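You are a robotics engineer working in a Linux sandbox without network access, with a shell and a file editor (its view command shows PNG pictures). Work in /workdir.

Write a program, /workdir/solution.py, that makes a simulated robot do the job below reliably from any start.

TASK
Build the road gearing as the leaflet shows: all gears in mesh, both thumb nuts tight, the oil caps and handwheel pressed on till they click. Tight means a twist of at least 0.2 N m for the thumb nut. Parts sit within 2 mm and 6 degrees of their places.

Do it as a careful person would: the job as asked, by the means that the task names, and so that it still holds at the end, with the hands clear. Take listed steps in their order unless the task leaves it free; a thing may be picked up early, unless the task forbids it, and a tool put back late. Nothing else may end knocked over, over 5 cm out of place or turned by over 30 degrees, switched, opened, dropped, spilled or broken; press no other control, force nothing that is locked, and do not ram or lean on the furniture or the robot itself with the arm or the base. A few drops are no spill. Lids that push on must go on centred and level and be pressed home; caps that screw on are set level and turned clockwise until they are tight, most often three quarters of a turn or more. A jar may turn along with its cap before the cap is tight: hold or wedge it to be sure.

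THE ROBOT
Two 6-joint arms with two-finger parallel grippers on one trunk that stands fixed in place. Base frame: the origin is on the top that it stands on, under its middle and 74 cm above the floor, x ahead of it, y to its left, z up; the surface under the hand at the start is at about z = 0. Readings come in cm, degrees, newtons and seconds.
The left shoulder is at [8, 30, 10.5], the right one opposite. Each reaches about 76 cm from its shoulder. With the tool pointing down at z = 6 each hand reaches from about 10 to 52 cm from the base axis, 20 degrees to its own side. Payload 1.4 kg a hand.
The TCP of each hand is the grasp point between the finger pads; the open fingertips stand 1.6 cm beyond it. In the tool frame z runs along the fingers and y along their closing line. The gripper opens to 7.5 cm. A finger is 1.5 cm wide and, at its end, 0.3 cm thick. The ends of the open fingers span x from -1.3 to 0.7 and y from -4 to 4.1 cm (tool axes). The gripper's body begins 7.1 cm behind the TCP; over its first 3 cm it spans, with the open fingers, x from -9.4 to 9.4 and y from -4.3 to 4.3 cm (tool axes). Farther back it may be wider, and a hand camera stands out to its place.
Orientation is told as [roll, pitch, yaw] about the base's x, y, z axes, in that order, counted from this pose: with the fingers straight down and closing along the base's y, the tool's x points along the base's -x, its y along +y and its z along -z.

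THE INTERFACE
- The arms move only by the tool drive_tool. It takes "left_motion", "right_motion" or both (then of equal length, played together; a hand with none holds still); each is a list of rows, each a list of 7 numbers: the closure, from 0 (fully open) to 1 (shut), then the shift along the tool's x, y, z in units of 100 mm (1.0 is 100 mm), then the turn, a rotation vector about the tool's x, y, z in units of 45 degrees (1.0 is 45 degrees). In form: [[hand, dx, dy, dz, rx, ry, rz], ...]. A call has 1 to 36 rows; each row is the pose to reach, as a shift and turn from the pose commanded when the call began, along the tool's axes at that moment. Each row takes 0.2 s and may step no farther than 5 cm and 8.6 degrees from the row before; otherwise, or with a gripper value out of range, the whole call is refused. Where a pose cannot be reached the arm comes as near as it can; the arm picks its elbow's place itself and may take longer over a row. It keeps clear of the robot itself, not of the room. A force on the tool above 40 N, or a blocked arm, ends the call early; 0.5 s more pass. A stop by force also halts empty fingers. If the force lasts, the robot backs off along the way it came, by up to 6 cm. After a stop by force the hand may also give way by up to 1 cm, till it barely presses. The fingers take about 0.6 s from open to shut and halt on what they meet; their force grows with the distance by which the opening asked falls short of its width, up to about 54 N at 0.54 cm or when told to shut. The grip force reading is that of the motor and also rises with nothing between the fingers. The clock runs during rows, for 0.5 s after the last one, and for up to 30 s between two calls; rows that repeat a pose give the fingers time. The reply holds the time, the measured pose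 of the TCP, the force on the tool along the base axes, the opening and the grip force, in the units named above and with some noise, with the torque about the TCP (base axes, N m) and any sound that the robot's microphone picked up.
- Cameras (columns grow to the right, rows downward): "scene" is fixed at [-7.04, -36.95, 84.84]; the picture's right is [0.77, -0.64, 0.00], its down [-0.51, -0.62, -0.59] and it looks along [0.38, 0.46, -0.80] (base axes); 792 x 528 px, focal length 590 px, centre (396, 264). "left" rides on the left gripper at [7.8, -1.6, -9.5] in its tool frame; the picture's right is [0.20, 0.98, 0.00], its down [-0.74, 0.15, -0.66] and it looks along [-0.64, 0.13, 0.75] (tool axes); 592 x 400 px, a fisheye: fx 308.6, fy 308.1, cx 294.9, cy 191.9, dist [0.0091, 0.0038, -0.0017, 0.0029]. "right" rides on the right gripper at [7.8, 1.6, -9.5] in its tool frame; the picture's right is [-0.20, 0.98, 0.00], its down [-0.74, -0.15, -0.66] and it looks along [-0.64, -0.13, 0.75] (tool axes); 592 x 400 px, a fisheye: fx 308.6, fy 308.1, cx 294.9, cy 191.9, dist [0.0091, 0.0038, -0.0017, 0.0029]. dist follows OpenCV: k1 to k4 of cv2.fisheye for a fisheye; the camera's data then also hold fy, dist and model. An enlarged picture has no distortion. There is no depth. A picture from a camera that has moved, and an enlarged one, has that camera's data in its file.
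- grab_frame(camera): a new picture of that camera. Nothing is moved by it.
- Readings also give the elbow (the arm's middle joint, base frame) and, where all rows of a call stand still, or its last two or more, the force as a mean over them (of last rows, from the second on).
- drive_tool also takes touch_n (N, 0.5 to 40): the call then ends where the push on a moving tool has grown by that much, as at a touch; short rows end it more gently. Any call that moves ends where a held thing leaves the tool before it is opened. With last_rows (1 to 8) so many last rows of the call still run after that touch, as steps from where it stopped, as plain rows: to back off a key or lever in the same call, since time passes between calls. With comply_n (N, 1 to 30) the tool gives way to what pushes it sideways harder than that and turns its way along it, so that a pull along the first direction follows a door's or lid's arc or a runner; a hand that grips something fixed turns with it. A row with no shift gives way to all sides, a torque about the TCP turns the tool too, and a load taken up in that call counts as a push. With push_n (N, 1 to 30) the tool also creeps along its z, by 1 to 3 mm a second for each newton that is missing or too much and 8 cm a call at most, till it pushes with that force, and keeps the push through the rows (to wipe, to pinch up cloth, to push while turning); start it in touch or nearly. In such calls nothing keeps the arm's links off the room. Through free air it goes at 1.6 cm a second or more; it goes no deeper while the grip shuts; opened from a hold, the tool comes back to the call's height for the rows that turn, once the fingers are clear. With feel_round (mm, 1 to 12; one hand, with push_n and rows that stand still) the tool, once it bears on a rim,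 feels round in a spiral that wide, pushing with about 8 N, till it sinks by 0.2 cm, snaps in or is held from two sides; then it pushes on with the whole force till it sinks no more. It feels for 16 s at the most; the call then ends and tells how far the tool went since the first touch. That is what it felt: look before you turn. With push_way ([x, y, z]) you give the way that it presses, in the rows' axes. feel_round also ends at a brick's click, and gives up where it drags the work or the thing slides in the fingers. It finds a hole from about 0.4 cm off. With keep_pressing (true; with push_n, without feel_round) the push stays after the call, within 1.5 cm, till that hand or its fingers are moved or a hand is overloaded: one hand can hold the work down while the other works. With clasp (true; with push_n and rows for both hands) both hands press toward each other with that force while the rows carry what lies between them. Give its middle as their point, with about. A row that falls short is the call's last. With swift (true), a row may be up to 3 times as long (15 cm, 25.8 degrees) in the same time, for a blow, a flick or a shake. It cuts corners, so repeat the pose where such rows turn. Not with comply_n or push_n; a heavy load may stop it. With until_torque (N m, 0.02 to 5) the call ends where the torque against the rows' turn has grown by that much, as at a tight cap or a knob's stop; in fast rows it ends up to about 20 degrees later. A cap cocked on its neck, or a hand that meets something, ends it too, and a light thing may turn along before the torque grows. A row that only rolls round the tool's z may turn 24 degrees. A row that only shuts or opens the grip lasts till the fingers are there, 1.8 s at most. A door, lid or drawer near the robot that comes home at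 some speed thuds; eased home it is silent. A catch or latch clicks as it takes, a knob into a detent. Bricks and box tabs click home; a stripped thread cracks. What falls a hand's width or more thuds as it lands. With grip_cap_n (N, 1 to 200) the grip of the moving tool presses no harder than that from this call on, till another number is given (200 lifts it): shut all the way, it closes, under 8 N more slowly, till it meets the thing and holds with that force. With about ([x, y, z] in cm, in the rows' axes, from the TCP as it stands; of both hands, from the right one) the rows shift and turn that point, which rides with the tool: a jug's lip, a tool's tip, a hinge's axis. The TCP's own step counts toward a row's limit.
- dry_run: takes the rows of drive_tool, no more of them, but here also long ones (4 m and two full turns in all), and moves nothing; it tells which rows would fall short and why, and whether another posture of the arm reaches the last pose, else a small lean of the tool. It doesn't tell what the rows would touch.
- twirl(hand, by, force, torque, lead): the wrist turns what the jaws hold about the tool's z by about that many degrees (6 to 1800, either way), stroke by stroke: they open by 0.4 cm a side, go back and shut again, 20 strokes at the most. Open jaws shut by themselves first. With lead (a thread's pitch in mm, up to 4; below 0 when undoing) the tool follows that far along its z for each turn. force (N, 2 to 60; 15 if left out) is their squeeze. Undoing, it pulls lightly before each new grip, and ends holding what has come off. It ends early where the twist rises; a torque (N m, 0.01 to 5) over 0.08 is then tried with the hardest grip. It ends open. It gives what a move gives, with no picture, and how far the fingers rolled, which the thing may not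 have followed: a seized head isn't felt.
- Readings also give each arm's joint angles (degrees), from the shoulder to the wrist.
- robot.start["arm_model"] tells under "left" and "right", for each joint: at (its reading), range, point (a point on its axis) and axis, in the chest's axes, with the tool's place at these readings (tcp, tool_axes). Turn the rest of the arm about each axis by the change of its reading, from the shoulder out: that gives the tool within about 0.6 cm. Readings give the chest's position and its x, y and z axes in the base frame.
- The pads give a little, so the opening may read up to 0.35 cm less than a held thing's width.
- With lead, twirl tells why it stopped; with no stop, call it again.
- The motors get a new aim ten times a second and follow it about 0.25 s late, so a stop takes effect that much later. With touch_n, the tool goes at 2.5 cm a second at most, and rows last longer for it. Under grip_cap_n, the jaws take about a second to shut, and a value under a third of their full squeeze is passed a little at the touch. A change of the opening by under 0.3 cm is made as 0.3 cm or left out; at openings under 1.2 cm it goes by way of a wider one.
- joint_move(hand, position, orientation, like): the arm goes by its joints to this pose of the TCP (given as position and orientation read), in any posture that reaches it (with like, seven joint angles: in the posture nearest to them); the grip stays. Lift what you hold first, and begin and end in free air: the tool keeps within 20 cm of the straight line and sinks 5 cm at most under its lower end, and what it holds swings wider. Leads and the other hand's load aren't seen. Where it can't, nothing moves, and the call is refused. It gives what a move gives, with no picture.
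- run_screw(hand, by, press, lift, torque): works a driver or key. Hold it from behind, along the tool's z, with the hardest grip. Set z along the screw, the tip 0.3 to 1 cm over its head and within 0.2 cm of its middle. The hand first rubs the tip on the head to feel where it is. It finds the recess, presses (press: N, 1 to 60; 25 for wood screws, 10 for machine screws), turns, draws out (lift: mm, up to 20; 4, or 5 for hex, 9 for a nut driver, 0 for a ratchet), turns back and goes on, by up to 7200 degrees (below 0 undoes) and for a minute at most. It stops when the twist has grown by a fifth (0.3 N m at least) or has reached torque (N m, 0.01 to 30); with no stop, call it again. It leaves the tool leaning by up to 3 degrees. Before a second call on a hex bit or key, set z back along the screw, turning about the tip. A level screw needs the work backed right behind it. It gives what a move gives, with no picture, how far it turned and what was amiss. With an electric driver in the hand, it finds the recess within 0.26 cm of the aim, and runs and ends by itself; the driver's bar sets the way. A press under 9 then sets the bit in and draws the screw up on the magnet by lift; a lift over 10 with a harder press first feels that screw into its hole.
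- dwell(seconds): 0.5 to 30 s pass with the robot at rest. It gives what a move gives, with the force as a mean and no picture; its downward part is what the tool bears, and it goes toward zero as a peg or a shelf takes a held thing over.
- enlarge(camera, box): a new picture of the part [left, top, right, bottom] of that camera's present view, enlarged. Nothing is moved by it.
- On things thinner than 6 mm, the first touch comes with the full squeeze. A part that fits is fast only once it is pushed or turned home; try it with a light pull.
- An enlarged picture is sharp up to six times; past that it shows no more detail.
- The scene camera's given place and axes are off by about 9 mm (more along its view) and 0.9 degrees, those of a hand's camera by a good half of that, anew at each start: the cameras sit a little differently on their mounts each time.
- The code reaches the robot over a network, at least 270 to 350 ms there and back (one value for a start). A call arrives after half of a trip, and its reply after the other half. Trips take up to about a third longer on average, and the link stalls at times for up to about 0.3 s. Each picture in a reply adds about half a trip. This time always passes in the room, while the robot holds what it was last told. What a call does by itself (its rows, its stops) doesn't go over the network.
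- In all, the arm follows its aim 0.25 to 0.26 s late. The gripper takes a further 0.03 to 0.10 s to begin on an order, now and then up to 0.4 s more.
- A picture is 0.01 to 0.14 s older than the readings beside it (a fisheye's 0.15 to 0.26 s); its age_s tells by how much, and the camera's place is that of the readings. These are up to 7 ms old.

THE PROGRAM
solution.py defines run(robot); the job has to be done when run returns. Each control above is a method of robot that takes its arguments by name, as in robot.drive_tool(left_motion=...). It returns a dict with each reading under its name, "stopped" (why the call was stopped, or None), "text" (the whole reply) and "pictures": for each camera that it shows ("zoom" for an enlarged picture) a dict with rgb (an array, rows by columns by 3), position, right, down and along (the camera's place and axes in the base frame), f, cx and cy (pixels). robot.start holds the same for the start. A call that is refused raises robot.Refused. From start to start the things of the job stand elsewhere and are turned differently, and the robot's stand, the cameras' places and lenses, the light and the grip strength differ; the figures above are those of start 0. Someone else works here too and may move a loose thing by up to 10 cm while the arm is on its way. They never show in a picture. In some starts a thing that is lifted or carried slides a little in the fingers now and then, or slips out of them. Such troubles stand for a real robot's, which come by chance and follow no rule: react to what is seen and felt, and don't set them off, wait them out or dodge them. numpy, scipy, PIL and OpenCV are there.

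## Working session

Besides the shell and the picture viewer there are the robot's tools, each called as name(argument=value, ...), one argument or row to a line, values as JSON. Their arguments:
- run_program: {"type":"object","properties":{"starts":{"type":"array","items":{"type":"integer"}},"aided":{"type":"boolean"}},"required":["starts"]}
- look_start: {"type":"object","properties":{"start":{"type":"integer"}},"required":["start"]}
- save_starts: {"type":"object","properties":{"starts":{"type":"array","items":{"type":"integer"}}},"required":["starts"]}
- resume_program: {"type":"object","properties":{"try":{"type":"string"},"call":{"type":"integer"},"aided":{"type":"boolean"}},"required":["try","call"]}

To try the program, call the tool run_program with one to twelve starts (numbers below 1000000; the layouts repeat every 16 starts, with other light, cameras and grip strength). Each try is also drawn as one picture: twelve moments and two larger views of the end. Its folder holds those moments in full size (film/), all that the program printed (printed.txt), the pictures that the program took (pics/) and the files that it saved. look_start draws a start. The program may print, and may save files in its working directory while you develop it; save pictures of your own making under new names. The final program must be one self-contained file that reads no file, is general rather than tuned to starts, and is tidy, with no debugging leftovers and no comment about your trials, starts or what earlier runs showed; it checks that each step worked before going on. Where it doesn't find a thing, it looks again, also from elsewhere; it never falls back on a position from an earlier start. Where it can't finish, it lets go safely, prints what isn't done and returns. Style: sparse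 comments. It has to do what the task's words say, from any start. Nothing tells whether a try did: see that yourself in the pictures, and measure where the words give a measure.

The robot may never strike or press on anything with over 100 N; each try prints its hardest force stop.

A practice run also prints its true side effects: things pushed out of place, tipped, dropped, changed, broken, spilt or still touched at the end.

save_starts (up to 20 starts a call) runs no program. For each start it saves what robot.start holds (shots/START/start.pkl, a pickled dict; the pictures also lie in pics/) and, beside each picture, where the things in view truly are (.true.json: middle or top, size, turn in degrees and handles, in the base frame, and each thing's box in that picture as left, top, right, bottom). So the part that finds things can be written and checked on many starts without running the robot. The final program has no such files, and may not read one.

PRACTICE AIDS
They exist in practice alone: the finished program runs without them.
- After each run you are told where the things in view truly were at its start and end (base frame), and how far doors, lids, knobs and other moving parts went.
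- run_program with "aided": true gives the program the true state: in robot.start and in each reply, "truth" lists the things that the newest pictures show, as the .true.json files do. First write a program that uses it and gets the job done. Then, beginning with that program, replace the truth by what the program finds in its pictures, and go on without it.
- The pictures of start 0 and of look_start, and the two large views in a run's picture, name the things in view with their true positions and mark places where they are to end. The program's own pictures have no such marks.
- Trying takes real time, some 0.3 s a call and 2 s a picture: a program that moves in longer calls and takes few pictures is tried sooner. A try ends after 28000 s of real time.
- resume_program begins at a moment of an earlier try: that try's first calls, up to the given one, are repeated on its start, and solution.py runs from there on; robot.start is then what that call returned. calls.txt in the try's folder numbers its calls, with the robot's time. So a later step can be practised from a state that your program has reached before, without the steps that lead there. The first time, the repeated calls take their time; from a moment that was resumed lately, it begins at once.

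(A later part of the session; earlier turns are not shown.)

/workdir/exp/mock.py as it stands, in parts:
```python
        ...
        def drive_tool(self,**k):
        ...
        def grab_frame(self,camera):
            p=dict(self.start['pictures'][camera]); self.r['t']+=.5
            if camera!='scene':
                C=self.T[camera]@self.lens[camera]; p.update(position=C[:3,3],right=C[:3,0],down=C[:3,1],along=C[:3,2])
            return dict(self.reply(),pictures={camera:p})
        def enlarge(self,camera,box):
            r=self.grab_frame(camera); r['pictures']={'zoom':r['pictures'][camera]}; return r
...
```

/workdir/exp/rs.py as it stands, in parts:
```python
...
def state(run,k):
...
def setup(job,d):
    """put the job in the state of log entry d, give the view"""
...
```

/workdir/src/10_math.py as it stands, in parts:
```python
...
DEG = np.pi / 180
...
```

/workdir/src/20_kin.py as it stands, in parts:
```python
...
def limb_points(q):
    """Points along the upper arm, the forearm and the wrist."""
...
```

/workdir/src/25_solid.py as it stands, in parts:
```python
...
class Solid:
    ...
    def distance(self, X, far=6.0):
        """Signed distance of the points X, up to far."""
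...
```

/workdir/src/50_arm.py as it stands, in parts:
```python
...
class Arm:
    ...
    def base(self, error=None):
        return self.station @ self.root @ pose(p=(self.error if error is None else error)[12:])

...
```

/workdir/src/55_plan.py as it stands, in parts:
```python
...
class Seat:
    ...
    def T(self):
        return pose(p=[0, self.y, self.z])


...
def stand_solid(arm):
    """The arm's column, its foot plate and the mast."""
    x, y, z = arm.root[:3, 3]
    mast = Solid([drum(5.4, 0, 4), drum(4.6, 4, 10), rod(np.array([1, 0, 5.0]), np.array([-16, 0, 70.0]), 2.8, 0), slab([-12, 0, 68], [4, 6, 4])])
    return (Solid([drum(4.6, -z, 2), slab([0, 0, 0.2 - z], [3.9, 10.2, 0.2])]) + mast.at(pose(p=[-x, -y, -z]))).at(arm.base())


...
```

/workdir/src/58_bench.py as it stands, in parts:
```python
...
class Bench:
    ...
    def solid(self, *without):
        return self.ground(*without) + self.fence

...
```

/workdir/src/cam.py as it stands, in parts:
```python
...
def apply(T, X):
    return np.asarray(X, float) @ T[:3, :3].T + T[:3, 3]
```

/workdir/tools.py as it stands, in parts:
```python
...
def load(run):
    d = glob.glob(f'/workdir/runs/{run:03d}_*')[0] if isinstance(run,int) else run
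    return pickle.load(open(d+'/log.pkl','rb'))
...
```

```bash
cd /workdir; cat src/45_parts.py
```

```text
# ---------------------------------------------------------------- shapes of the parts

MODULE = 0.25
TOOTH = np.array([[-0.31, 0.215], [0.0, 0.185], [0.13, 0.14], [0.25, 0.075]])


def turned_edges(outline, eye, step, plain=()):
    """Creases and outlines, as seen from eye, of a section (radius, height) turned about z."""
    a, b = outline, np.roll(outline, -1, 0)
    normal = unit((b - a)[:, ::-1] * [1, -1])
    far, side, X, D = max(norm(eye[:2]), 1e-6), heading(eye), [np.zeros((0, 3))], [np.zeros((0, 3))]
    for k, (r, z) in enumerate(outline):
        if r > 0 and r not in plain:
            t = around(int(np.clip(2 * np.pi * r / step, 10, 44)))
            both = normal[[k - 1, k]]
            facing = both[:, :1] * (far * np.cos(t - side) - r) + both[:, 1:] * (eye[2] - z) > 0
            sharp, convex = both[0] @ both[1] < 0.8, both[0, 0] * both[1, 1] > both[0, 1] * both[1, 0]
            t = t[facing.all(0) & sharp | (facing[0] != facing[1]) & convex]
            X.append(r * ring(t) + z * EZ)
            D.append(ring(t + np.pi / 2))
        length = norm(b[k] - a[k])
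        if normal[k, 0] > 0.2 and length > 0.2 and r not in plain:
            c = (r - normal[k, 1] / normal[k, 0] * (eye[2] - z)) / far
            n = int(length / step) + 1
            along = a[k] + (np.arange(n)[:, None] + 0.5) / n * (b[k] - a[k])
            for t in side + np.arccos(c) * np.array([-1, 1]) if abs(c) < 1 else ():
                X.append(along[:, :1] * ring(t) + along[:, 1:] * EZ)
                D.append(np.tile(unit((b[k, 0] - r) * ring(t) + (b[k, 1] - z) * EZ), (n, 1)))
    return np.concatenate(X), np.concatenate(D)


def tooth_edges(teeth, z):
    pitch, rise = teeth * MODULE / 2, np.array([-0.14, 0.02, 0.16])
    width = [np.interp(rise + d, *TOOTH.T) for d in (0, 0.01)]
    flank = np.stack([pitch + rise, width[0], z + 0 * rise], 1)
    along = unit(np.stack([0.01 + 0 * rise, width[1] - width[0], 0 * rise], 1))
    X = np.concatenate([flank, flank * [1, -1, 1], [[pitch + MODULE, 0, z]]])
    D = np.concatenate([along, along * [1, -1, 1], [EY]])
    turns = pose(spin(EZ, around(teeth)))
    return apply(turns, X).reshape(-1, 3), apply(turns, D).reshape(-1, 3)


def circle_edges(centre, r, n):
    return centre + r * ring(around(n)), ring(around(n) + np.pi / 2)


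class Turned:
    """A part that is round about its z axis, with its foot at z = 0. Wheels are (teeth, low, high)."""
    likely = 0.38

    def __init__(self, name, colours, outline, grips, wheels=(), two_ended=False):
        self.name, self.colours, self.outline, self.grips = name, colours.split(), np.array(outline, float), grips
        self.wheels, self.two_ended = wheels, two_ended
        self.height = self.outline[:, 1].max()
        self.middle = self.height / 2 * EZ
        drums = [(max(a[0], b[0]), a[1], b[1]) for a, b in zip(outline, outline[1:]) if b[1] > a[1] + 0.2]
        drums += [((n + 2) * MODULE / 2, low, high) for n, low, high in wheels]
        self.drums = [(r, low if low > 0.2 else 0, high if high < self.height - 0.2 else self.height) for r, low, high in drums]
        self.solid = self.matt = Solid(drum(*d) for d in self.drums)
        self.radius = max(d[0] for d in self.drums)
        self.extent = np.hypot(self.radius, self.height / 2)
        self.skin = np.concatenate([np.zeros((1, 3))] + [r * ring(around(int(8 + 4 * r))) + z * EZ for r, low, high in self.drums
                                                         for z in np.linspace(low, high, int((high - low) / 1.2) + 2)])
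        section = np.zeros((450, 220), np.uint8)
        whole = self.outline * 50 + [10, 10]
        cv2.fillPoly(section, [np.where(whole[:, :1] > 10, whole, whole * [0, 1]).round().astype(np.int32)], 1)
        self.section = cv2.erode(section, np.ones((5, 5), np.uint8)) > 0
        self.roots = [round(n * MODULE / 2 - 0.3, 2) for n, _, _ in wheels]
        self.blurred = Turned(name, colours, [(r + 0.3 * (r in self.roots), z) for r, z in outline], grips) if wheels else self

    def width(self, z):
        return 2 * max(r for r, low, high in self.drums if low <= z <= high)

    def contains(self, X):
        r, z = norm(X[..., :2]), X[..., 2]
        inside = self.section[np.clip(z * 50 + 10.5, 0, 449).astype(int), np.clip(r * 50 + 10.5, 0, 219).astype(int)]
        for k, (n, low, high) in enumerate(self.wheels):
            rise = r - n * MODULE / 2
            half = np.interp(rise, *TOOTH.T, right=0) - 0.03 if k == 0 else 9.0 * (rise < MODULE)
            inside |= (z > low + 0.03) & (z < high - 0.03) & (rise > -0.4) & (r * np.abs(wrap(heading(X), 2 * np.pi / n)) < half)
        return inside

    def edges(self, eye, step):
        parts = [turned_edges(self.outline, eye, step, self.roots)]
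        for n, low, high in self.wheels[:1]:
            near, back = (high - 0.03, low + 0.06) if eye[2] > low else (low + 0.03, high - 0.06)
            X, D = tooth_edges(n, back)
            parts += [tooth_edges(n, near), (X[::2], D[::2])]
        return map(np.concatenate, zip(*parts))


class Bridge:
    """The bearing bridge, with the world's x and y as it is mounted."""
    name, colours, wheels, two_ended = 'bearing bridge', ['green'], (), False
    height, extent, radius, likely = 1.48, 14.0, 1.2, 0.33
    middle, half = np.array([0, -0.115, 0.4]), np.array([1.2, 13.815, 0.4])
    boss = np.array([[1.2, 0.8], [1.05, 0.8], [1.05, 1.48], [0.7, 1.48], [0.62, 1.4], [0.62, 0.8]])
    holes = [(STUD_Y[0], 0.44), (BUSH_Y[0], 0.62), (STUD_Y[1], 0.44)]
    solid = matt = Solid([slab(middle, half, 0.8)] + [drum(1.05, 0.8, 1.48, 0, y) for y in BUSH_Y[1:]])
    skin = np.concatenate([grid([-1.2, 1.2], np.linspace(-13.8, 13.6, 44), [0, 0.8]), grid([-0.8, 0.8], BUSH_Y[1:], [1.48])])

    def contains(self, X):
        off = np.hypot(X[..., 0], np.abs(X[..., 1:2] - BUSH_Y).min(-1))
        return (self.solid.distance(X, 0.1) < -0.04) & (off > 0.66)

    def edges(self, eye, step):
        t, y = around(24) + np.pi / 24, np.linspace(-12.9, 12.7, int(np.clip(12 / step, 24, 70)))
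        rim = np.concatenate([np.sign(ring(t)) * (self.half - 0.8) + 0.8 * ring(t) + self.middle[1] * EY, grid([-1.2, 1.2], y, [0])])
        along = np.concatenate([ring(t + np.pi / 2), np.tile(EY, (2 * len(y), 1))])
        parts = [(rim + z * EZ, along) for z in (0, 0.8)]
        parts += [circle_edges([0, y, 0.8 * (eye[2] > 0.4)], r, 16) for y, r in self.holes]
        for y in BUSH_Y[1:]:
            X, D = turned_edges(self.boss, eye - y * EY, step, [1.2])
            parts.append((X + y * EY, D))
        return map(np.concatenate, zip(*parts))


class Block:
    """The wooden block in which the axles and pillars come."""
    wheels, middle, half = (), np.array([0, 0, 1.0]), np.array([12.5, 6.0, 1.0])
    holes = np.concatenate([grid([-10.5], [-4.2, 0, 4.2], [2]), [[8, 3.5, 2]]])
    axles, pillars = grid([1.5], [-4.2, 0, 4.2], [0.4]), grid([-4.5], [-3.5, 3.5], [2])
    solid = Solid([slab(middle, half), drum(0.5, 2, 2.8, 9.5, -3.5)])
    marks = Solid([drum(0.7, 1.9, 2, x, y) for x, y, _ in holes] + solid.slabs[1:])

    def contains(self, X):
        return self.solid.distance(X, 0.1) < -0.04

    def edges(self, eye, step):
        long, short = grid(np.linspace(-12, 12, 40), [-6, 6], [2]), grid([-12.5, 12.5], np.linspace(-5.6, 5.6, 20), [2])
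        parts = [(long, np.tile(EX, (80, 1))), (short, np.tile(EY, (40, 1)))] + [circle_edges(c, 0.7, 18) for c in self.holes]
        return map(np.concatenate, zip(*parts))


def bored(outside, bore):
    top = outside[-1][1]
    return [(bore + 0.08, 0), *outside, (bore + 0.08, top), (bore, top - 0.08), (bore, 0.08)]


def tube(radius, height, bore):
    return bored([(radius - 0.05, 0), (radius, 0.05), (radius, height - 0.05), (radius - 0.05, height)], bore)


AXLE = Turned('stub axle', 'grey', [(0, 0), (0.44, 0), (0.6, 0.16), (0.6, 6.34), (0.44, 6.5), (0, 6.5)], [5.2, 4.2, 3.25], two_ended=True)
PINION = Turned('pinion shaft', 'yellow grey bright', [(0, 0), (0.44, 0), (0.6, 0.16), (0.6, 1.55), (1.2, 1.55), (1.2, 2.45), (0.9, 2.45), (0.9, 5.5),
                                 (0.6, 5.5), (0.6, 7.98), (0.43, 8.15), (0, 8.15)], [6.7, 4.4], [(12, 1.55, 2.45)])
SHORT = Turned('short spacer', 'yellow bright', tube(1, 1, 0.62), [0.85], two_ended=True)
TALL = Turned('tall spacer', 'yellow bright', tube(1, 2, 0.62), [1.2], two_ended=True)
DOUBLE = Turned('double gear', 'grey', bored([(3.2, 0), (3.2, 0.9), (1.2, 0.9), (1.2, 2), (1, 2), (1, 3.1), (0.95, 3.15)], 0.62), [2.88],
                [(28, 0, 0.9), (12, 0.9, 2)])
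FINAL = Turned('final drive gear', 'grey', bored([(3.2, 0), (3.2, 0.9), (1.1, 0.9), (1.1, 2.1), (1.05, 2.15)], 0.62), [1.8], [(28, 0, 0.9)])
PILLAR = Turned('pillar', 'grey', tube(0.8, 5.2, 0.44), [4.0, 2.6], two_ended=True)
NUT = Turned('thumb nut', 'yellow bright', bored([(0.72, 0), (0.72, 0.55), (1.36, 0.55), (1.36, 1.44)], 0.44), [1.2])
CAP = Turned('oil cap', 'yellow bright', [(0, 0), (0.5, 0), (0.6, 0.1), (0.6, 0.6), (0.75, 0.6), (0.85, 0.69), (0.85, 1.71), (0.76, 1.8),
                                          (0.69, 1.8), (0.56, 1.96), (0.38, 2.09), (0.2, 2.16), (0, 2.19)], [1.25])
WHEEL = Turned('handwheel', 'red', [(0.62, 0), (1, 0), (1, 1), (2.4, 1), (2.4, 1.77), (2.33, 1.84), (1.96, 1.84), (1.89, 1.63),
                             (1, 1.63), (0.9, 1.84), (0, 1.84), (0, 1.5), (0.62, 1.5)], [1.5])
BRIDGE, BLOCK = Bridge(), Block()
PINION.matt = Solid([drum(1.5, 1.55, 2.45), drum(0.9, 2.45, 5.5), drum(0.45, 8.05, 8.15)])
KIT = {PINION: 1, AXLE: 3, SHORT: 1, TALL: 1, DOUBLE: 2, FINAL: 1, PILLAR: 2, BRIDGE: 1, NUT: 2, WHEEL: 1, CAP: 3}
RIVAL = {SHORT: TALL, TALL: SHORT, DOUBLE: FINAL, FINAL: DOUBLE}


# ---------------------------------------------------------------- finding a part's pose

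RAY_STEPS = np.concatenate([[0.06, 0.12], np.arange(0.2, 3, 0.14), np.arange(3, 11, 0.3)])


def outline_of(kind, view, blocked=None):
    """The function that gives a part's visible contour at a pose; blocked tells which world points hide it."""
    def contour(T):
        eye = apply(inv(T), view.T[:3, 3])
        X, D = kind.edges(eye, 9 / np.clip(view.scale(apply(T, kind.middle)), 30, 70))
        keep = view.inside(view.project(apply(T, X)), -0.25 * view.h) & (np.abs((unit(eye - X) * D).sum(1)) < 0.97)
        X, D = X[keep], D[keep]
        rays = X[:, None] + RAY_STEPS[:, None] * unit(eye - X)[:, None]
        keep = ~kind.contains(rays[:, :34]).any(1)
        if blocked and keep.any():
            keep[keep] = ~blocked(apply(T, rays[keep])).any(1)
        return Contour(X[keep], D[keep])
    return contour


def agreement(view, T, c):
    return float(edge_scores(view, T[None], c, 1.3)[0]) if len(c.X) > 5 else 0.0


def tooth_phase(view, T, kind, wheel, blocked):
    """The turn about the part's axis at which a tooth of that wheel points along its x, and how plainly it shows."""
    n, _, high = wheel
    eye, turns = apply(inv(T), view.T[:3, 3]), np.linspace(-1, 1, 25)[:-1] * np.pi / n
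    X, D = tooth_edges(n, high if eye[2] > high else wheel[1])
    rays = X[:, None] + RAY_STEPS[:, None] * unit(eye - X)[:, None]
    keep = ~kind.contains(rays[:, 2:34]).any(1) & ~blocked(apply(T, rays)).any(1)
    if keep.sum() < 10:
        return 0.0, 0.0
    sigma = 0.04 * view.scale(T[:3, 3])
    scores = edge_scores(view, T @ pose(spin(EZ, turns)), Contour(X[keep], D[keep]), sigma)
    return turns[scores.argmax()], scores.max() - np.median(scores)


def locate(view, kind, T, span, doubt, blocked, axes=np.eye(3), effort=700):
    """Fits a part near pose T. Span is how far to search and doubt the prior's spread, as twists about its middle."""
    frame, cov = pose(axes, apply(T, kind.middle)), np.diag(np.square(doubt))
    size, contour = view.scale(frame[:3, 3]), outline_of(kind, view, blocked)
    c = contour(T)
    if len(c.X) < 8:
        return Fit(T, cov, 0.0, 0)
    some = np.argsort(scatter(len(c.X))[:, 0])[:130]
    roll = np.pi / kind.wheels[0][0] if kind.wheels else 0.0
    found = search(view, T, frame, Contour(c.X[some], c.D[some]), span, effort * (3 if roll else 1), roll)
    if roll:
        T = pose(aligning(found[:3, 2], T[:3, 2]) @ found[:3, :3], T[:3, 3])
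        cov = cov + np.pad(np.outer(axes.T @ T[:3, 2], axes.T @ T[:3, 2]), (3, 0))
    reaches = np.maximum(np.array([0.11, 0.07, 0.04]) * size, [3, 2, 1.5])

    def fit_from(start, reaches):
        fit = refine(view, start, frame, cov, contour, reaches, T)
        fit.score = agreement(view, fit.T, contour(fit.T))
        return fit
    fits = [fit_from(found, reaches)]
    # Close by, chamfers show as twin edges, of which the fit may have taken the wrong ones.
    if size > 45 and fits[0].support < 0.75 and not roll:
        fits += [fit_from(T, reaches)] + [fit_from(shifted(fits[0].T, view.T[:3, :3] @ d), reaches[[1, 2, 2]]) for d in 0.1 * ring(around(6))]
    return max(fits, key=lambda fit: fit.score + fit.support)
```

```bash
cd /workdir; sed -n 283,312p runs/025_start14/log.txt | cut -c1-160; cat show; cat exp/z1.py | head -30; ls runs/025_start14 | head -30
```

```text
   #124 look
  look [0.63] [-0.1, -0.39, -0.1]
  descent [-0.06, 0.03, 0.15] F [-0.2, 0.2, 0.1]
  gap 1.1 of 1.2 force 28.3 [-0.1, 0.4, 0.8]
DROP stub axle row 5 share 0.88 at [8.98, -21.6, 7.04]
TROUBLE the stub axle slipped out of the fingers  ['advance:2503', 'fetch:2893', 'fetch:2318', 'lift:979', 'trace:968', 'follow:950', 'play:945', 'drive:2862']
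   #125 explore
    guess short spacer lies 0.39 0.2 0.24
    guess oil cap  0.38 0.3 0.33
    guess oil cap lies 0.35 0.19 0.33
  found None [7.88, -21.12, 0.0] 0.55
  bed 36 0.92
  sight [0.17, 0.07, 0.03] [-0.07, 0.13, 0.13]
   #129 sight
  bed 0 0.0
  sight [0.0, 0.0, 0.0] [0.0, 0.0, 0.0]
   #130 sight
  bed 65 0.93
  sight [-0.17, -0.05, -0.07] [0.19, -0.26, 0.05]
   #131 sight
   #132 hunt
   #133 hunt
   #134 hunt
EXAMINE stub axle [8.83, -21.68, 2.56] found 0.93 [8.93, -21.61, 3.65] tilt 0.11 True
MOUNT stub axle -7.15 right cost 0.06 from [8.93, -21.61, 3.65] to [0.0, -7.15, 2.0] slant [5.89, 6.0] t 561.5
   #135 look
  look [0.19] [-0.69, -0.55, -0.03]
TROUBLE the stub axle is not where it was  ['advance:2503', 'fetch:2893', 'fetch:2291', 'recheck:2004']
   #136 explore
  found None [9.12, -21.12, 0.0] 0.55
#!/bin/bash
# ./show RUNDIR "1 2 3" [cols] [size]
cd /workdir; ./py -c "
from dev import *
show('/workdir/runs/$1',[int(x) for x in '$2'.split()],'a',${3:-4},${4:-440})"
import sys
from dev import *
def crop(d, half=1.6, size=640, T=None, dots=True):
    v=view_of(d); kind=KINDS_BY_NAME[d['kind']]; T=d['fit'] if T is None else T
    c=apply(T,kind.middle); uv=v.project(c); r=half*v.scale(c); z=size/(2*r)
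    M=np.array([[z,0,size/2-z*uv[0]],[0,z,size/2-z*uv[1]]])
    im=cv2.warpAffine(np.clip(v.img,0,255).astype(np.uint8),M,(size,size),flags=cv2.INTER_CUBIC)
    if dots:
        for u in v.project(apply(T,outline_of(kind,v)(T).X)): cv2.circle(im,tuple(int(x*8) for x in M@[*u,1]),10,(0,255,255),-1,cv2.LINE_AA,3)
    return im
if __name__=='__main__':
    L=load('/workdir/runs/'+sys.argv[1]); ids=[int(x) for x in sys.argv[2].split()]
    sheet([crop(L[i],float(sys.argv[3]) if len(sys.argv)>3 else 1.6,int(sys.argv[4]) if len(sys.argv)>4 else 520) for i in ids],3,'a',None,[str(i) for i in ids])
calls.txt
film
film.png
log.pkl
log.txt
pics
printed.txt
solution.py
start.pkl
state_0.pkl
state_1.pkl
state_2.pkl
state_3.pkl
state_end.pkl
```

```bash
cd /workdir; ./py exp/z1.py 025_start14 "124 132 133 134 135" 4.5 420
```

```text
(no output)
```

View /workdir/v/a.png

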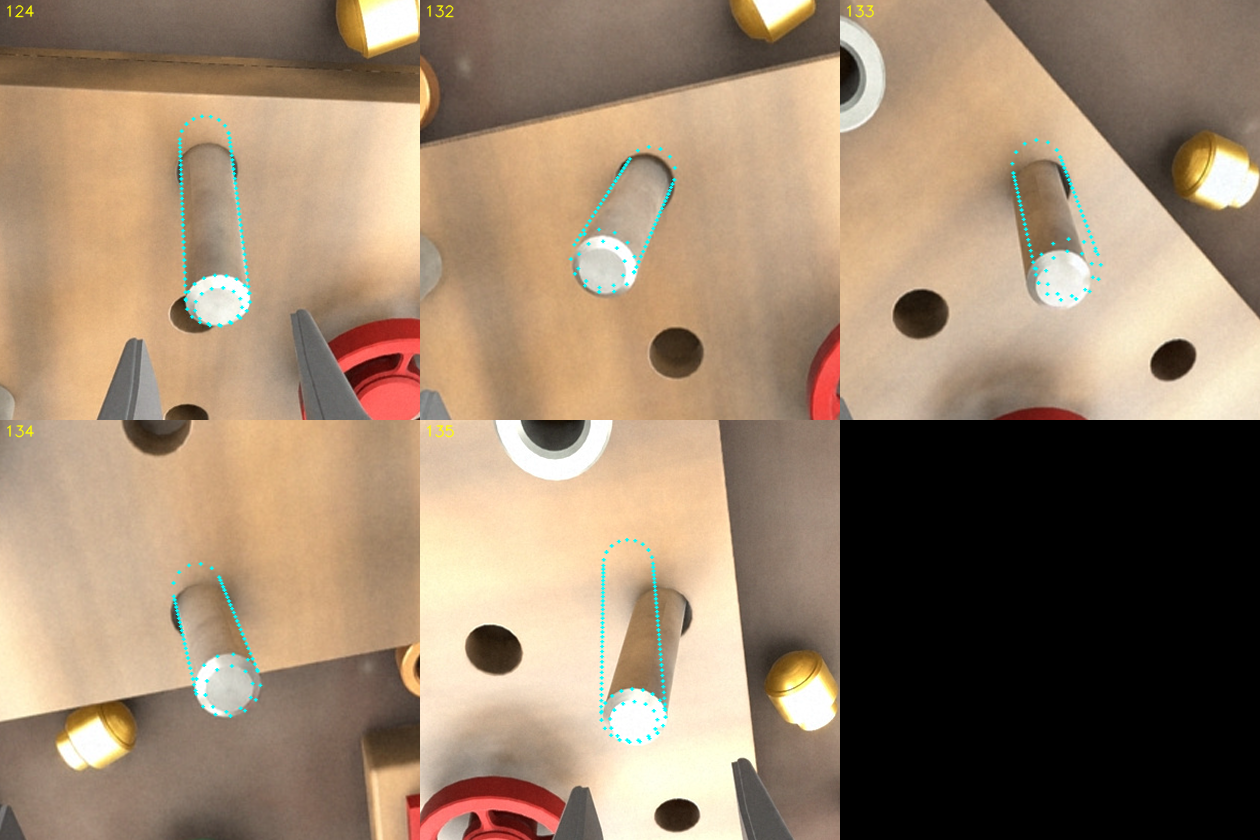

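```bash
cd /workdir; grep -n -vE "^ +(bed|sight|guess|found|bridge|lean)|sight$" runs/025_start11/log.txt | cut -c1-150 | tail -52; sed -n 140,172p runs/025_start14/calls.txt | cut -c1-130
```

```text
939:   #314 look
940:  look [0.47] [-0.19, 0.05, 0.02]
941:MOUNT oil cap -2.05 right cost 6.14 from [17.01, 2.14, 0.85] to [0.0, -2.05, 8.73] slant [41.97, 48.0] t 2191.5
942:   #315 look
943:  look [0.6] [-0.06, -0.17, -0.03]
944:  descent [0.04, 0.13, 0.1] F [1.2, -0.5, 0.0]
945:  gap 1.57 of 1.7 force 30.9 [-0.8, -0.4, 0.5]
950:   #317 hold
951:  hold 0.66 foot [0.08, 0.03, 0.02] turn [-0.04, 0.48, -0.04]
956:  at [[0.08, -0.03, -0.1]]
961:  at [[-0.02, -0.03, -0.04]]
962:  touch [0.03, 0.03, -0.16] [0.9, -0.3, 0.9]
963:  peck [0.08, -0.14, -0.56] [0.3, 0.2, 1.6]
964:  lower [-0.06, 0.07, 0.01] F [0.6, 0.3, 1.7] M [-0.03, -0.03, -0.01]
965:   #320 hold
966:  hold 0.7 foot [0.0, -0.01, 0.02] turn [0.03, 0.0, 0.03]
971:   #322 placed
972:  placed [-0.01, 0.03, 0.11] tilt 0.26 0.68
973:PRESS oil cap right 2.02 t 2245.3
981:   HEARD snap call 1077
987:   #325 placed
988:  placed [-0.03, -0.08, 0.0] tilt 0.32 0.64
989:CHECKPOINT 17 call 1082 t 2272.8 real 1899
990:   #326 explore
1010:   #335 hunt
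1011:   #336 hunt
1012:   #337 hunt
1013:EXAMINE oil cap [-0.62, 3.22, 11.01] found 0.74 [0.03, 3.02, 9.82] tilt 0.18 False
1014:MOUNT oil cap -7.15 right cost 1.34 from [0.03, 3.02, 9.82] to [0.0, -7.15, 8.73] slant [12.04, 12.0] t 2291.0
1015:   #338 look
1016:  look [0.67] [-0.19, 0.07, -0.04]
1017:  descent [-0.02, 0.03, -0.14] F [0.9, 0.3, -0.4]
1018:  gap 1.57 of 1.7 force 30.8 [0.8, -0.8, 0.1]
1019:   HEARD pop call 1103
1024:   #340 hold
1025:  hold 0.63 foot [-0.15, 0.03, 0.04] turn [-0.27, -3.7, 0.05]
1030:  at [[0.05, -0.13, 0.11]]
1035:  at [[-0.11, 0.07, -0.19]]
1040:  at [[-0.04, 0.15, 0.09]]
1045:  at [[-0.01, -0.02, 0.01]]
1046:  stopped: stopped in row 7 (right hand): the force on the tool changed by as much as was asked; the commanded pose now lies on the row's line, a
1047:  lower [-0.14, 0.03, 0.04] F [-0.3, -0.7, -0.9] M [0.02, -0.01, -0.02]
1048:   #345 hold
1049:  hold 0.66 foot [0.02, 0.0, -0.01] turn [-0.03, 0.33, 0.0]
1054:   #347 placed
1055:  placed [-0.03, -0.11, 0.07] tilt 0.21 0.65
1056:PRESS oil cap right 1.8 t 2353.4
1064:   HEARD snap call 1141
1070:   #350 placed
1071:  placed [-0.02, -0.02, -0.11] tilt 0.31 0.65
1072:CHECKPOINT end call 1147 t 2383.9 real 2031
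1073:END ALL DONE t 2383.9 calls 1147
140 300.8 s enlarge
141 302.3 s drive_tool
142 304.2 s drive_tool
143 305.4 s drive_tool
144 307.2 s drive_tool
145 309.8 s drive_tool
146 311.8 s drive_tool
147 314.2 s drive_tool
148 319.2 s drive_tool
149 324.8 s drive_tool
150 330.7 s drive_tool
151 331.0 s enlarge
152 332.5 s drive_tool
153 333.7 s drive_tool
154 335.0 s drive_tool
155 336.2 s drive_tool
156 338.8 s drive_tool
157 339.1 s enlarge
158 340.9 s drive_tool
159 342.3 s drive_tool
160 344.5 s drive_tool
161 345.8 s drive_tool
162 347.2 s drive_tool
163 349.6 s drive_tool
164 355.5 s drive_tool
165 361.6 s drive_tool
166 361.9 s enlarge
167 363.5 s drive_tool
168 365.3 s drive_tool
169 366.5 s drive_tool
170 368.0 s drive_tool
171 370.4 s drive_tool
172 371.6 s drive_tool
```

```bash
cd /workdir; sed -n 187,204p runs/025_start14/log.txt | cut -c1-100; cat exp/rs.py | head -40; ls runs/025_start14/film; cat src/20_kin.py
```

```text
   #97 look
  look [0.46] [0.05, -0.17, -0.02]
MOUNT pinion shaft 8.14 right cost 6.46 from [-21.96, -10.19, 1.39] to [0.0, 8.14, 2.06] slant [40.4
   #98 look
  look [0.62] [0.15, 0.1, 0.22]
  descent [0.12, -0.08, -0.1] F [-0.1, 0.4, 0.5]
  gap 1.1 of 1.2 force 28.2 [0.8, -1.7, 0.8]
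TROUBLE there is no clear way for the right arm  ['advance:2506', 'insert:2532', 'go:1774']
TROUBLE there is no clear way for the right arm  ['put_away:2419', 'set_down:2406', 'go:1774']
   #99 hold
  hold 0.6 foot [0.25, 0.02, 0.08] turn [-5.07, 0.45, 2.8]
  stopped: stopped in row 2 (right hand): the arm was blocked (forearm on something outside); the co
TROUBLE the right arm was stopped: stopped in row 2 (right hand): the arm was blocked (forearm on so
  stopped: stopped in row 2 (right hand): the arm was blocked; the commanded pose is now the measure
TROUBLE the right arm was stopped: stopped in row 2 (right hand): the arm was blocked; the commanded
   #100 hold
  hold 0.62 foot [0.01, 0.03, -0.02] turn [-0.72, -0.04, 0.24]
  lower [-0.25, 0.06, -0.02] F [0.0, -0.2, 0.2] M [-0.06, 0.04, 0.07]
# offline restore of a checkpoint
from dev import *
import dev
class R0:
    Refused=RuntimeError
def state(run,k):
    g=vars(dev)
    class Up(pickle.Unpickler):
        def persistent_load(self, p):
            if p == 'cells': m = np.arange(-256, 257) * .25; return np.stack([*np.meshgrid(m, m), np.zeros((513, 513))], -1)
            if p[:4] == 'img:': return np.zeros((*map(int, p.split(':')[1:]), 3), np.float32)
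            return R0 if p == 'robot' else KINDS_BY_NAME[p[5:]] if p[:5] == 'kind:' else g[p[4:]]
    job=Up(open(f'/workdir/runs/{run}/state_{k}.pkl','rb')).load()
    for a in job.arms: a.__dict__.setdefault('caution', CAUTION)
    [job.__dict__.setdefault(k, v) for k, v in dict(refuted=[], homes={}, combed={}, charted=None).items()]
    return job
def setup(job,d):
    """put the job in the state of log entry d, give the view"""
    v=view_of(d); job.parts=[Part(KINDS_BY_NAME[n],T,seat=s or None) for n,T,s in d['parts']]
    if 'h' in d:
        arm=v.arm=job.arms[d['h']=='right']
        for a in job.arms: a.load=None
        arm.reply=dict(arm.reply); arm.reply[arm.name+'_finger_gap']=d['gap']; arm.hold=d['hold']
        if d['load']: 
            c=[p for p in job.parts if p.kind.name==d['load'] and not p.seat]; arm.load=c[0] if c else None
    return v
00_0s.png
01_56s.png
02_153s.png
03_319s.png
04_606s.png
05_843s.png
06_1012s.png
07_1283s.png
08_1673s.png
09_2026s.png
10_2264s.png
11_2519s.png
# ---------------------------------------------------------------- kinematics

UPPER, FORE, BEND, WRIST, SHOULDER = 26.4, 25.224, 13.76 * DEG, 7.4, 2.0
TCP = np.array([4.4, 0.0, 16.63])


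def joints_to_pose(q):
    """Tool pose in the frame of the arm's first joint."""
    q0, q1, q2, q3, q4, q5 = np.moveaxis(np.asarray(q, float), -1, 0)
    a, b = q1 + q2 - BEND, q1 + q2 + q3
    r = SHOULDER + UPPER * np.sin(q1) + FORE * np.sin(a) + WRIST * np.sin(b)
    z = UPPER * np.cos(q1) + FORE * np.cos(a) + WRIST * np.cos(b)
    R = spin(EZ, q0) @ spin(EY, b - np.pi) @ spin(EX, q4) @ spin(EZ, q5) @ DOWN
    return pose(R, np.stack([r * np.cos(q0), r * np.sin(q0), z], -1) + R @ TCP)


def pose_to_joints(T):
    W = T[..., :3, 3] - T[..., :3, :3] @ TCP
    q0 = heading(W)
    R = spin(EZ, -q0) @ T[..., :3, :3] @ DOWN
    b = np.arctan2(R[..., 0, 2], R[..., 2, 2])
    q4 = -np.arcsin(np.clip(R[..., 1, 2], -1, 1))
    q5 = np.arctan2(R[..., 1, 0], R[..., 1, 1])
    r, z = norm(W[..., :2]) - SHOULDER + WRIST * np.sin(b), W[..., 2] + WRIST * np.cos(b)
    c = (r * r + z * z - UPPER ** 2 - FORE ** 2) / (2 * UPPER * FORE)
    e = np.arccos(np.where(np.abs(c) < 1, c, np.nan))
    q1 = np.arctan2(r, z) - np.arctan2(FORE * np.sin(e), UPPER + FORE * np.cos(e))
    return np.stack([q0, q1, e + BEND, b + np.pi - q1 - e - BEND, q4, q5], -1)


def limb_points(q):
    """Points along the upper arm, the forearm and the wrist."""
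    q0, q1, q2, q3 = np.moveaxis(np.asarray(q, float), -1, 0)[:4]
    out, points = ring(q0), []
    p = SHOULDER * out
    for angle, length, marks in ((q1, UPPER, (0.6, 0.8, 1)), (q1 + q2 - BEND, FORE, (0.2, 0.4, 0.6, 0.8, 1)),
                                 (q1 + q2 + q3, WRIST, (0.5, 1))):
        link = length * (np.sin(angle)[..., None] * out + np.cos(angle)[..., None] * EZ)
        points += [p + m * link for m in marks]
        p = p + link
    return np.stack(points, -2)
```

```bash
cd /workdir; cat > exp/g1.py <<'EOF'
from rs import *
job=state('025_start14',0); L=load('/workdir/runs/025_start14')
for i in (97,98,99,100):
    d=L[i]; v=setup(job,d); arm=v.arm; q=d['q']
    print(i,d['tag'],np.round(q/DEG,0), 'tool',np.round(d['tool'][:3,3],1), 'z axis', np.round(d['tool'][:3,2],2))
    limbs=apply(arm.base(),limb_points(q+arm.error[:6]))
    print(np.round(limbs[[2,3,5,7,9]],1).tolist())
    print(' ground',np.round(job.solid().distance(limbs,20),1), 'stand',np.round(stand_solid(arm).distance(limbs,30),1), 'other', np.round(arm.beside.distance(limbs,30),1))
print(arm.base()[:3,3], job.arms[0].base()[:3,3])
EOF
cd exp; ../py g1.py 2>&1 | tail -20 || true; cd ..; ./py exp/g1.py | tail -16
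```

```text
python3.13: can't open file '/workdir/g1.py': [Errno 2] No such file or directory
97 look [ 59.  14. 118.  75.  21. -40.] tool [-18.4  -8.6   5.5] z axis [-0.48 -0.13 -0.87]
[[-16.9, -22.4, 35.7], [-14.5, -18.5, 33.5], [-9.9, -10.8, 28.9], [-5.2, -3.1, 24.4], [-6.7, -5.5, 17.6]]
 ground [20.  20.  20.  20.  20.  20.  19.4 18.2 15.1 12.4] stand [13.4 18.7 23.9 22.9 22.1 21.3 21.3 22.  20.  18. ] other [30.  30.  30.  30.  30.  30.  30.  29.6 30.  30. ]
98 look [ 125.  -13.  133.   75.  -39. -110.] tool [-25.  -11.2   6.2] z axis [ 0.61  0.23 -0.76]
[[-19.0, -32.5, 35.8], [-21.8, -28.5, 34.5], [-27.3, -20.5, 31.7], [-32.9, -12.5, 29.0], [-32.0, -13.8, 21.8]]
 ground [20. 20. 20. 20. 20. 20. 20. 20. 20. 20.] stand [13.5 18.6 23.8 22.4 21.1 19.2 14.7 10.7 11.3 12. ] other [30. 30. 30. 30. 30. 30. 30. 30. 30. 30.]
99 hold [ 36.  -2. 142.  65.  56. -65.] tool [-18.3  -7.6  10. ] z axis [-0.65  0.54 -0.53]
[[-20.1, -28.7, 36.5], [-16.8, -26.3, 33.5], [-10.2, -21.4, 27.7], [-3.6, -16.6, 21.8], [-5.8, -18.2, 14.9]]
 ground [20.  20.  20.  20.  20.  20.  17.6 13.2 10.8  9.3] stand [13.8 19.1 24.4 21.5 19.1 18.  18.2 19.7 17.  14.7] other [30. 30. 30. 30. 30. 30. 30. 30. 30. 30.]
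100 hold [ -3. -14. 154.  72.  55. -58.] tool [-12.8 -14.1  10.1] z axis [-0.23  0.83 -0.51]
[[-25.7, -29.2, 35.7], [-21.5, -29.4, 32.8], [-13.2, -29.8, 27.1], [-4.9, -30.2, 21.3], [-8.4, -30.0, 14.8]]
 ground [20.  20.  20.  20.  20.  20.  20.  15.9 14.1 13.1] stand [13.3 18.5 23.6 20.7 17.8 15.3 14.2 14.9 11.6  8.6] other [30. 30. 30. 30. 30. 30. 30. 30. 30. 30.]
[-21.14 -29.42  10.07] [-20.21  30.42  10.19]
```

View /workdir/runs/025_start14/film/03_319s.png

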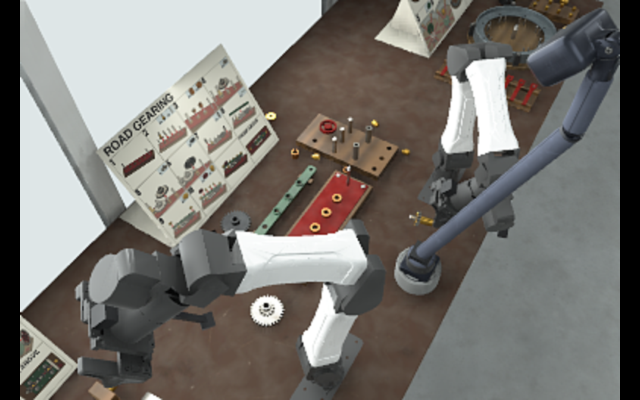

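```bash
cd /workdir; cp solution.py bak/solution_drop.py; cat > solution.py <<'EOF'
import numpy as np
def run(robot):
    s=robot.start
    print({k:v for k,v in s.items() if k.startswith('right') or k in('t','stopped')})
    r=robot.grab_frame(camera='scene')
    r=robot.grab_frame(camera='left')
    r=robot.dwell(seconds=1)
    print(r['text'][:900])
EOF
```

```text
(no output)
```

resume_program(
  try="025_start14",
  call=152,
)

```text
start 14: the program ran to its end; ended at 335 s after 3 calls; force stops 0; side effects: gears pinion is still touched; picture: runs/026_start14/film.png
truly, at the start (base frame, cm): stub axle middle [34.5, -21.8, 3.7], turned -90.0 degrees; stub axle middle [34.5, -26.0, 3.7], turned -90.0 degrees; stub axle middle [34.5, -30.2, 3.7], turned -90.0 degrees; pinion shaft middle [11.9, -3.2, 1.3], turned 76.0 degrees; short spacer middle [28.9, -18.7, 0.5], turned -123.0 degrees; tall spacer middle [43.4, -16.2, 1.0], turned -41.0 degrees; double gear middle [24.0, 25.0, 1.6], turned 39.0 degrees; double gear middle [14.5, 8.3, 1.6], turned 19.0 degrees; final drive gear middle [43.9, 9.6, 1.1], turned -92.0 degrees; bearing bridge middle [36.5, -0.6, 1.9], turned -90.0 degrees; pillar middle [28.5, -22.5, 4.6], turned -90.0 degrees; pillar middle [28.5, -29.5, 4.6], turned -90.0 degrees; thumb nut middle [43.7, 25.8, 0.7], turned 177.0 degrees; thumb nut middle [57.0, -24.7, 0.7], turned 164.0 degrees; oil cap middle [30.4, -37.6, 0.9], turned 157.0 degrees; oil cap middle [18.4, -32.3, 0.9], turned 13.0 degrees
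truly, at the end (base frame, cm): stub axle middle [34.5, -21.8, 3.7], turned -90.0 degrees; stub axle middle [34.5, -26.0, 3.7], turned -90.0 degrees; stub axle middle [34.5, -30.2, 3.7], turned -90.0 degrees; pinion shaft middle [6.5, -8.0, 6.3], turned 90.0 degrees; short spacer middle [28.9, -18.7, 0.5], turned -123.0 degrees; tall spacer middle [43.4, -16.2, 1.0], turned -41.0 degrees; double gear middle [24.0, 25.0, 1.6], turned 39.0 degrees; double gear middle [14.5, 8.3, 1.6], turned 19.0 degrees; final drive gear middle [43.9, 9.6, 1.1], turned -92.0 degrees; bearing bridge middle [36.5, -0.6, 1.9], turned -90.0 degrees; thumb nut middle [57.0, -24.7, 0.7], turned 164.0 degrees; oil cap middle [18.4, -32.3, 0.9], turned 13.0 degrees; oil cap middle [38.2, -18.5, 0.9], turned 23.0 degrees; handwheel middle [39.9, -27.6, 2.9], turned -93.0 degrees; flywheel middle [26.5, 53.6, 6.1], turned 90.0 degrees; end cap middle [39.5, 54.8, 4.4], turned 90.0 degrees
{'stopped': 'stopped in row 2 (right hand): the arm was blocked (forearm on something outside); the commanded pose is now the measured one', 't': 332.5, 'right_position': [8.05, -8.91, 9.95], 'right_orientation': [-7.1, 58.5, -45.7], 'right_contact_force': [-0.3, 0.8, -0.6], 'right_moment': [0.02, 0.0, 0.0], 'right_finger_gap': 1.12, 'right_finger_force': 28.8, 'right_joint angles': [35.9, -0.8, 0.0, 142.1, 64.0, 35.1, 64.3], 'right_elbow': [7.31, -29.0, 36.91], "right joints allow a turn about the tool's z of": [50.0, -200.0]}
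t: 335.3
left_position: [27.81, 54.2, 33.72]
left_orientation: [0.0, -52.6, 48.2]
left_contact_force: [0.3, 0.3, -0.1]
left_mean force: [-0.05, -0.01, -0.12]
left_moment: [-0.04, 0.0, 0.01]
left_finger_gap: 7.5
left_finger_force: 0.0
left_joint angles: [-47.9, -12.5, 0.0, 78.3, 61.6, 90.3, 0.2]
left_elbow: [3.48, 27.19, 36.29]
right_position: [8.04, -8.9, 9.95]
right_orientation: [-7.1, 58.5, -45.7]
right_contact_force: [-0.3, -0.1, -1.4]
right_mean force: [-0.2, 0.25, -1.07]
right_moment: [-0.02, 0.04, 0.01]
right_finger_gap: 1.12
right_finger_force: 28.6
right_joint angles: [35.9, -0.8, 0.0, 142.1, 64.0, 35.1, 64.3]
right_elbow: [7.31, -29.0, 36.91]
chest position: [0.01, -0.0, 10.5]
chest axes: [[1.0, 0.0, 0.0], [0.0, 1.0, 0.0], [0.0, 0.0, 1.0]]
stops so far: 1
```

```bash
cd /workdir; ls runs/026_start14/film runs/026_start14/pics | tail -12
```

```text
06_135s.png
07_161s.png
08_194s.png
09_253s.png
10_300s.png
11_335s.png

runs/026_start14/pics:
187_scene.json
187_scene.png
188_left.json
188_left.png
```

View /workdir/runs/026_start14/film.png

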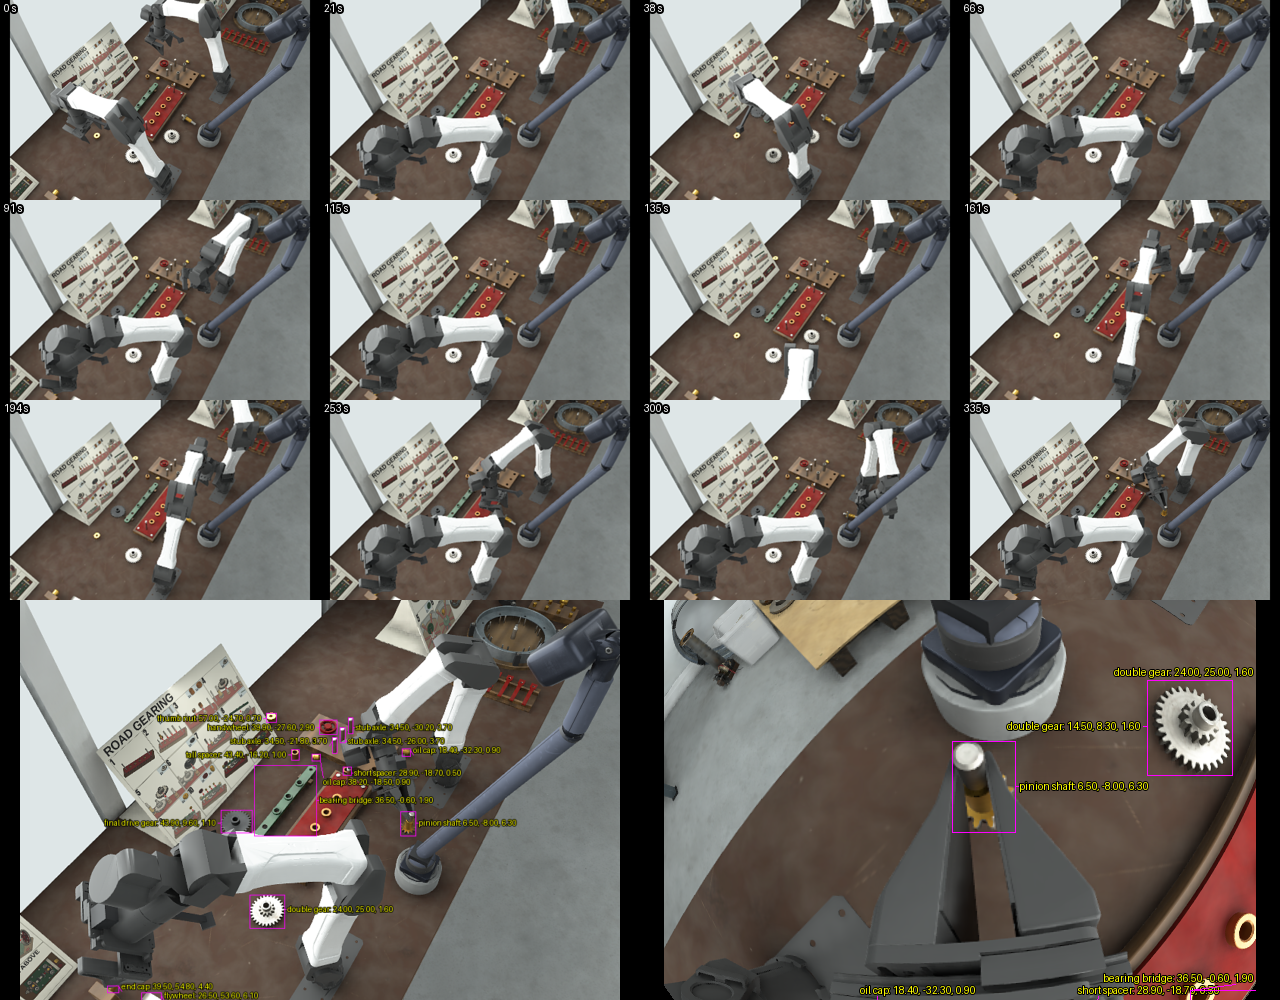

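```bash
cd /workdir; cat > solution.py <<'EOF'
import numpy as np
from scipy.spatial.transform import Rotation as Ro
def run(robot):
    s=robot.start
    r=robot.grab_frame(camera='scene'); p=r['pictures']['scene']
    X=np.array([20,-18,15.])-p['position']; u=p['cx']+p['f']*(X@p['right'])/(X@p['along']); v=p['cy']+p['f']*(X@p['down'])/(X@p['along'])
    robot.enlarge(camera='scene',box=[int(u-130),int(v-100),int(u+130),int(v+100)])
    R=Ro.from_euler('xyz',s['right_orientation'],degrees=True).as_matrix()@np.diag([-1,1,-1.])
    for d in ([0,0,-1.],[0,0,-1.],[0,0,2.],[0,0,2.]):
        t=R.T@np.array(d)/10
        r=robot.drive_tool(right_motion=[[1,*(t*k/4),0,0,0] for k in (1,2,3,4,4)],grip_cap_n=30)
        print(d,r['stopped'],r['right_position'],r['right_joint angles'],r['right_contact_force'],r['right_moment'])
EOF
```

```text
(no output)
```

resume_program(
  try="025_start14",
  call=152,
)

```text
start 14: the program ran to its end; ended at 341 s after 6 calls; force stops 0; side effects: gears pinion is still touched; picture: runs/027_start14/film.png
truly, at the start (base frame, cm): stub axle middle [34.5, -21.8, 3.7], turned -90.0 degrees; stub axle middle [34.5, -26.0, 3.7], turned -90.0 degrees; stub axle middle [34.5, -30.2, 3.7], turned -90.0 degrees; pinion shaft middle [11.9, -3.2, 1.3], turned 76.0 degrees; short spacer middle [28.9, -18.7, 0.5], turned -123.0 degrees; tall spacer middle [43.4, -16.2, 1.0], turned -41.0 degrees; double gear middle [24.0, 25.0, 1.6], turned 39.0 degrees; double gear middle [14.5, 8.3, 1.6], turned 19.0 degrees; final drive gear middle [43.9, 9.6, 1.1], turned -92.0 degrees; bearing bridge middle [36.5, -0.6, 1.9], turned -90.0 degrees; pillar middle [28.5, -22.5, 4.6], turned -90.0 degrees; pillar middle [28.5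, -29.5, 4.6], turned -90.0 degrees; thumb nut middle [43.7, 25.8, 0.7], turned 177.0 degrees; thumb nut middle [57.0, -24.7, 0.7], turned 164.0 degrees; oil cap middle [30.4, -37.6, 0.9], turned 157.0 degrees; oil cap middle [18.4, -32.3, 0.9], turned 13.0 degrees
truly, at the end (base frame, cm): stub axle middle [34.5, -21.8, 3.7], turned -90.0 degrees; stub axle middle [34.5, -26.0, 3.7], turned -90.0 degrees; stub axle middle [34.5, -30.2, 3.7], turned -90.0 degrees; pinion shaft middle [6.4, -8.1, 8.1], turned 90.0 degrees; short spacer middle [28.9, -18.7, 0.5], turned -123.0 degrees; tall spacer middle [43.4, -16.2, 1.0], turned -41.0 degrees; double gear middle [24.0, 25.0, 1.6], turned 39.0 degrees; double gear middle [14.5, 8.3, 1.6], turned 19.0 degrees; final drive gear middle [43.9, 9.6, 1.1], turned -92.0 degrees; bearing bridge middle [36.5, -0.6, 1.9], turned -90.0 degrees; thumb nut middle [57.0, -24.7, 0.7], turned 164.0 degrees; oil cap middle [18.4, -32.3, 0.9], turned 13.0 degrees; oil cap middle [38.2, -18.5, 0.9], turned 23.0 degrees; handwheel middle [39.9, -27.6, 2.9], turned -93.0 degrees; flywheel middle [26.5, 53.6, 6.1], turned 90.0 degrees; end cap middle [39.5, 54.8, 4.4], turned 90.0 degrees
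[0, 0, -1.0] None [8.39, -8.68, 9.42] [35.9, -0.2, 0.0, 142.4, 61.4, 35.1, 64.3] [-0.6, 0.8, 0.5] [-0.02, -0.01, -0.01]
[0, 0, -1.0] None [8.94, -8.31, 8.57] [35.8, 0.8, 0.0, 142.9, 57.0, 35.1, 64.1] [-1.0, 0.2, 1.5] [0.0, -0.08, 0.05]
[0, 0, 2.0] None [8.07, -8.98, 9.82] [35.7, -0.9, 0.0, 142.4, 63.6, 35.2, 64.0] [0.5, 0.9, -1.3] [0.02, -0.01, -0.01]
[0, 0, 2.0] None [7.99, -9.07, 11.74] [35.7, -3.4, 0.0, 139.9, 69.8, 35.2, 63.8] [0.0, -0.3, -0.9] [-0.01, 0.03, 0.0]
```

```bash
cd /workdir; ls runs/027_start14/pics; cp runs/027_start14/pics/*zoom*.png v/a.png
```

```text
188_scene.json
188_scene.png
189_zoom.json
189_zoom.png
```

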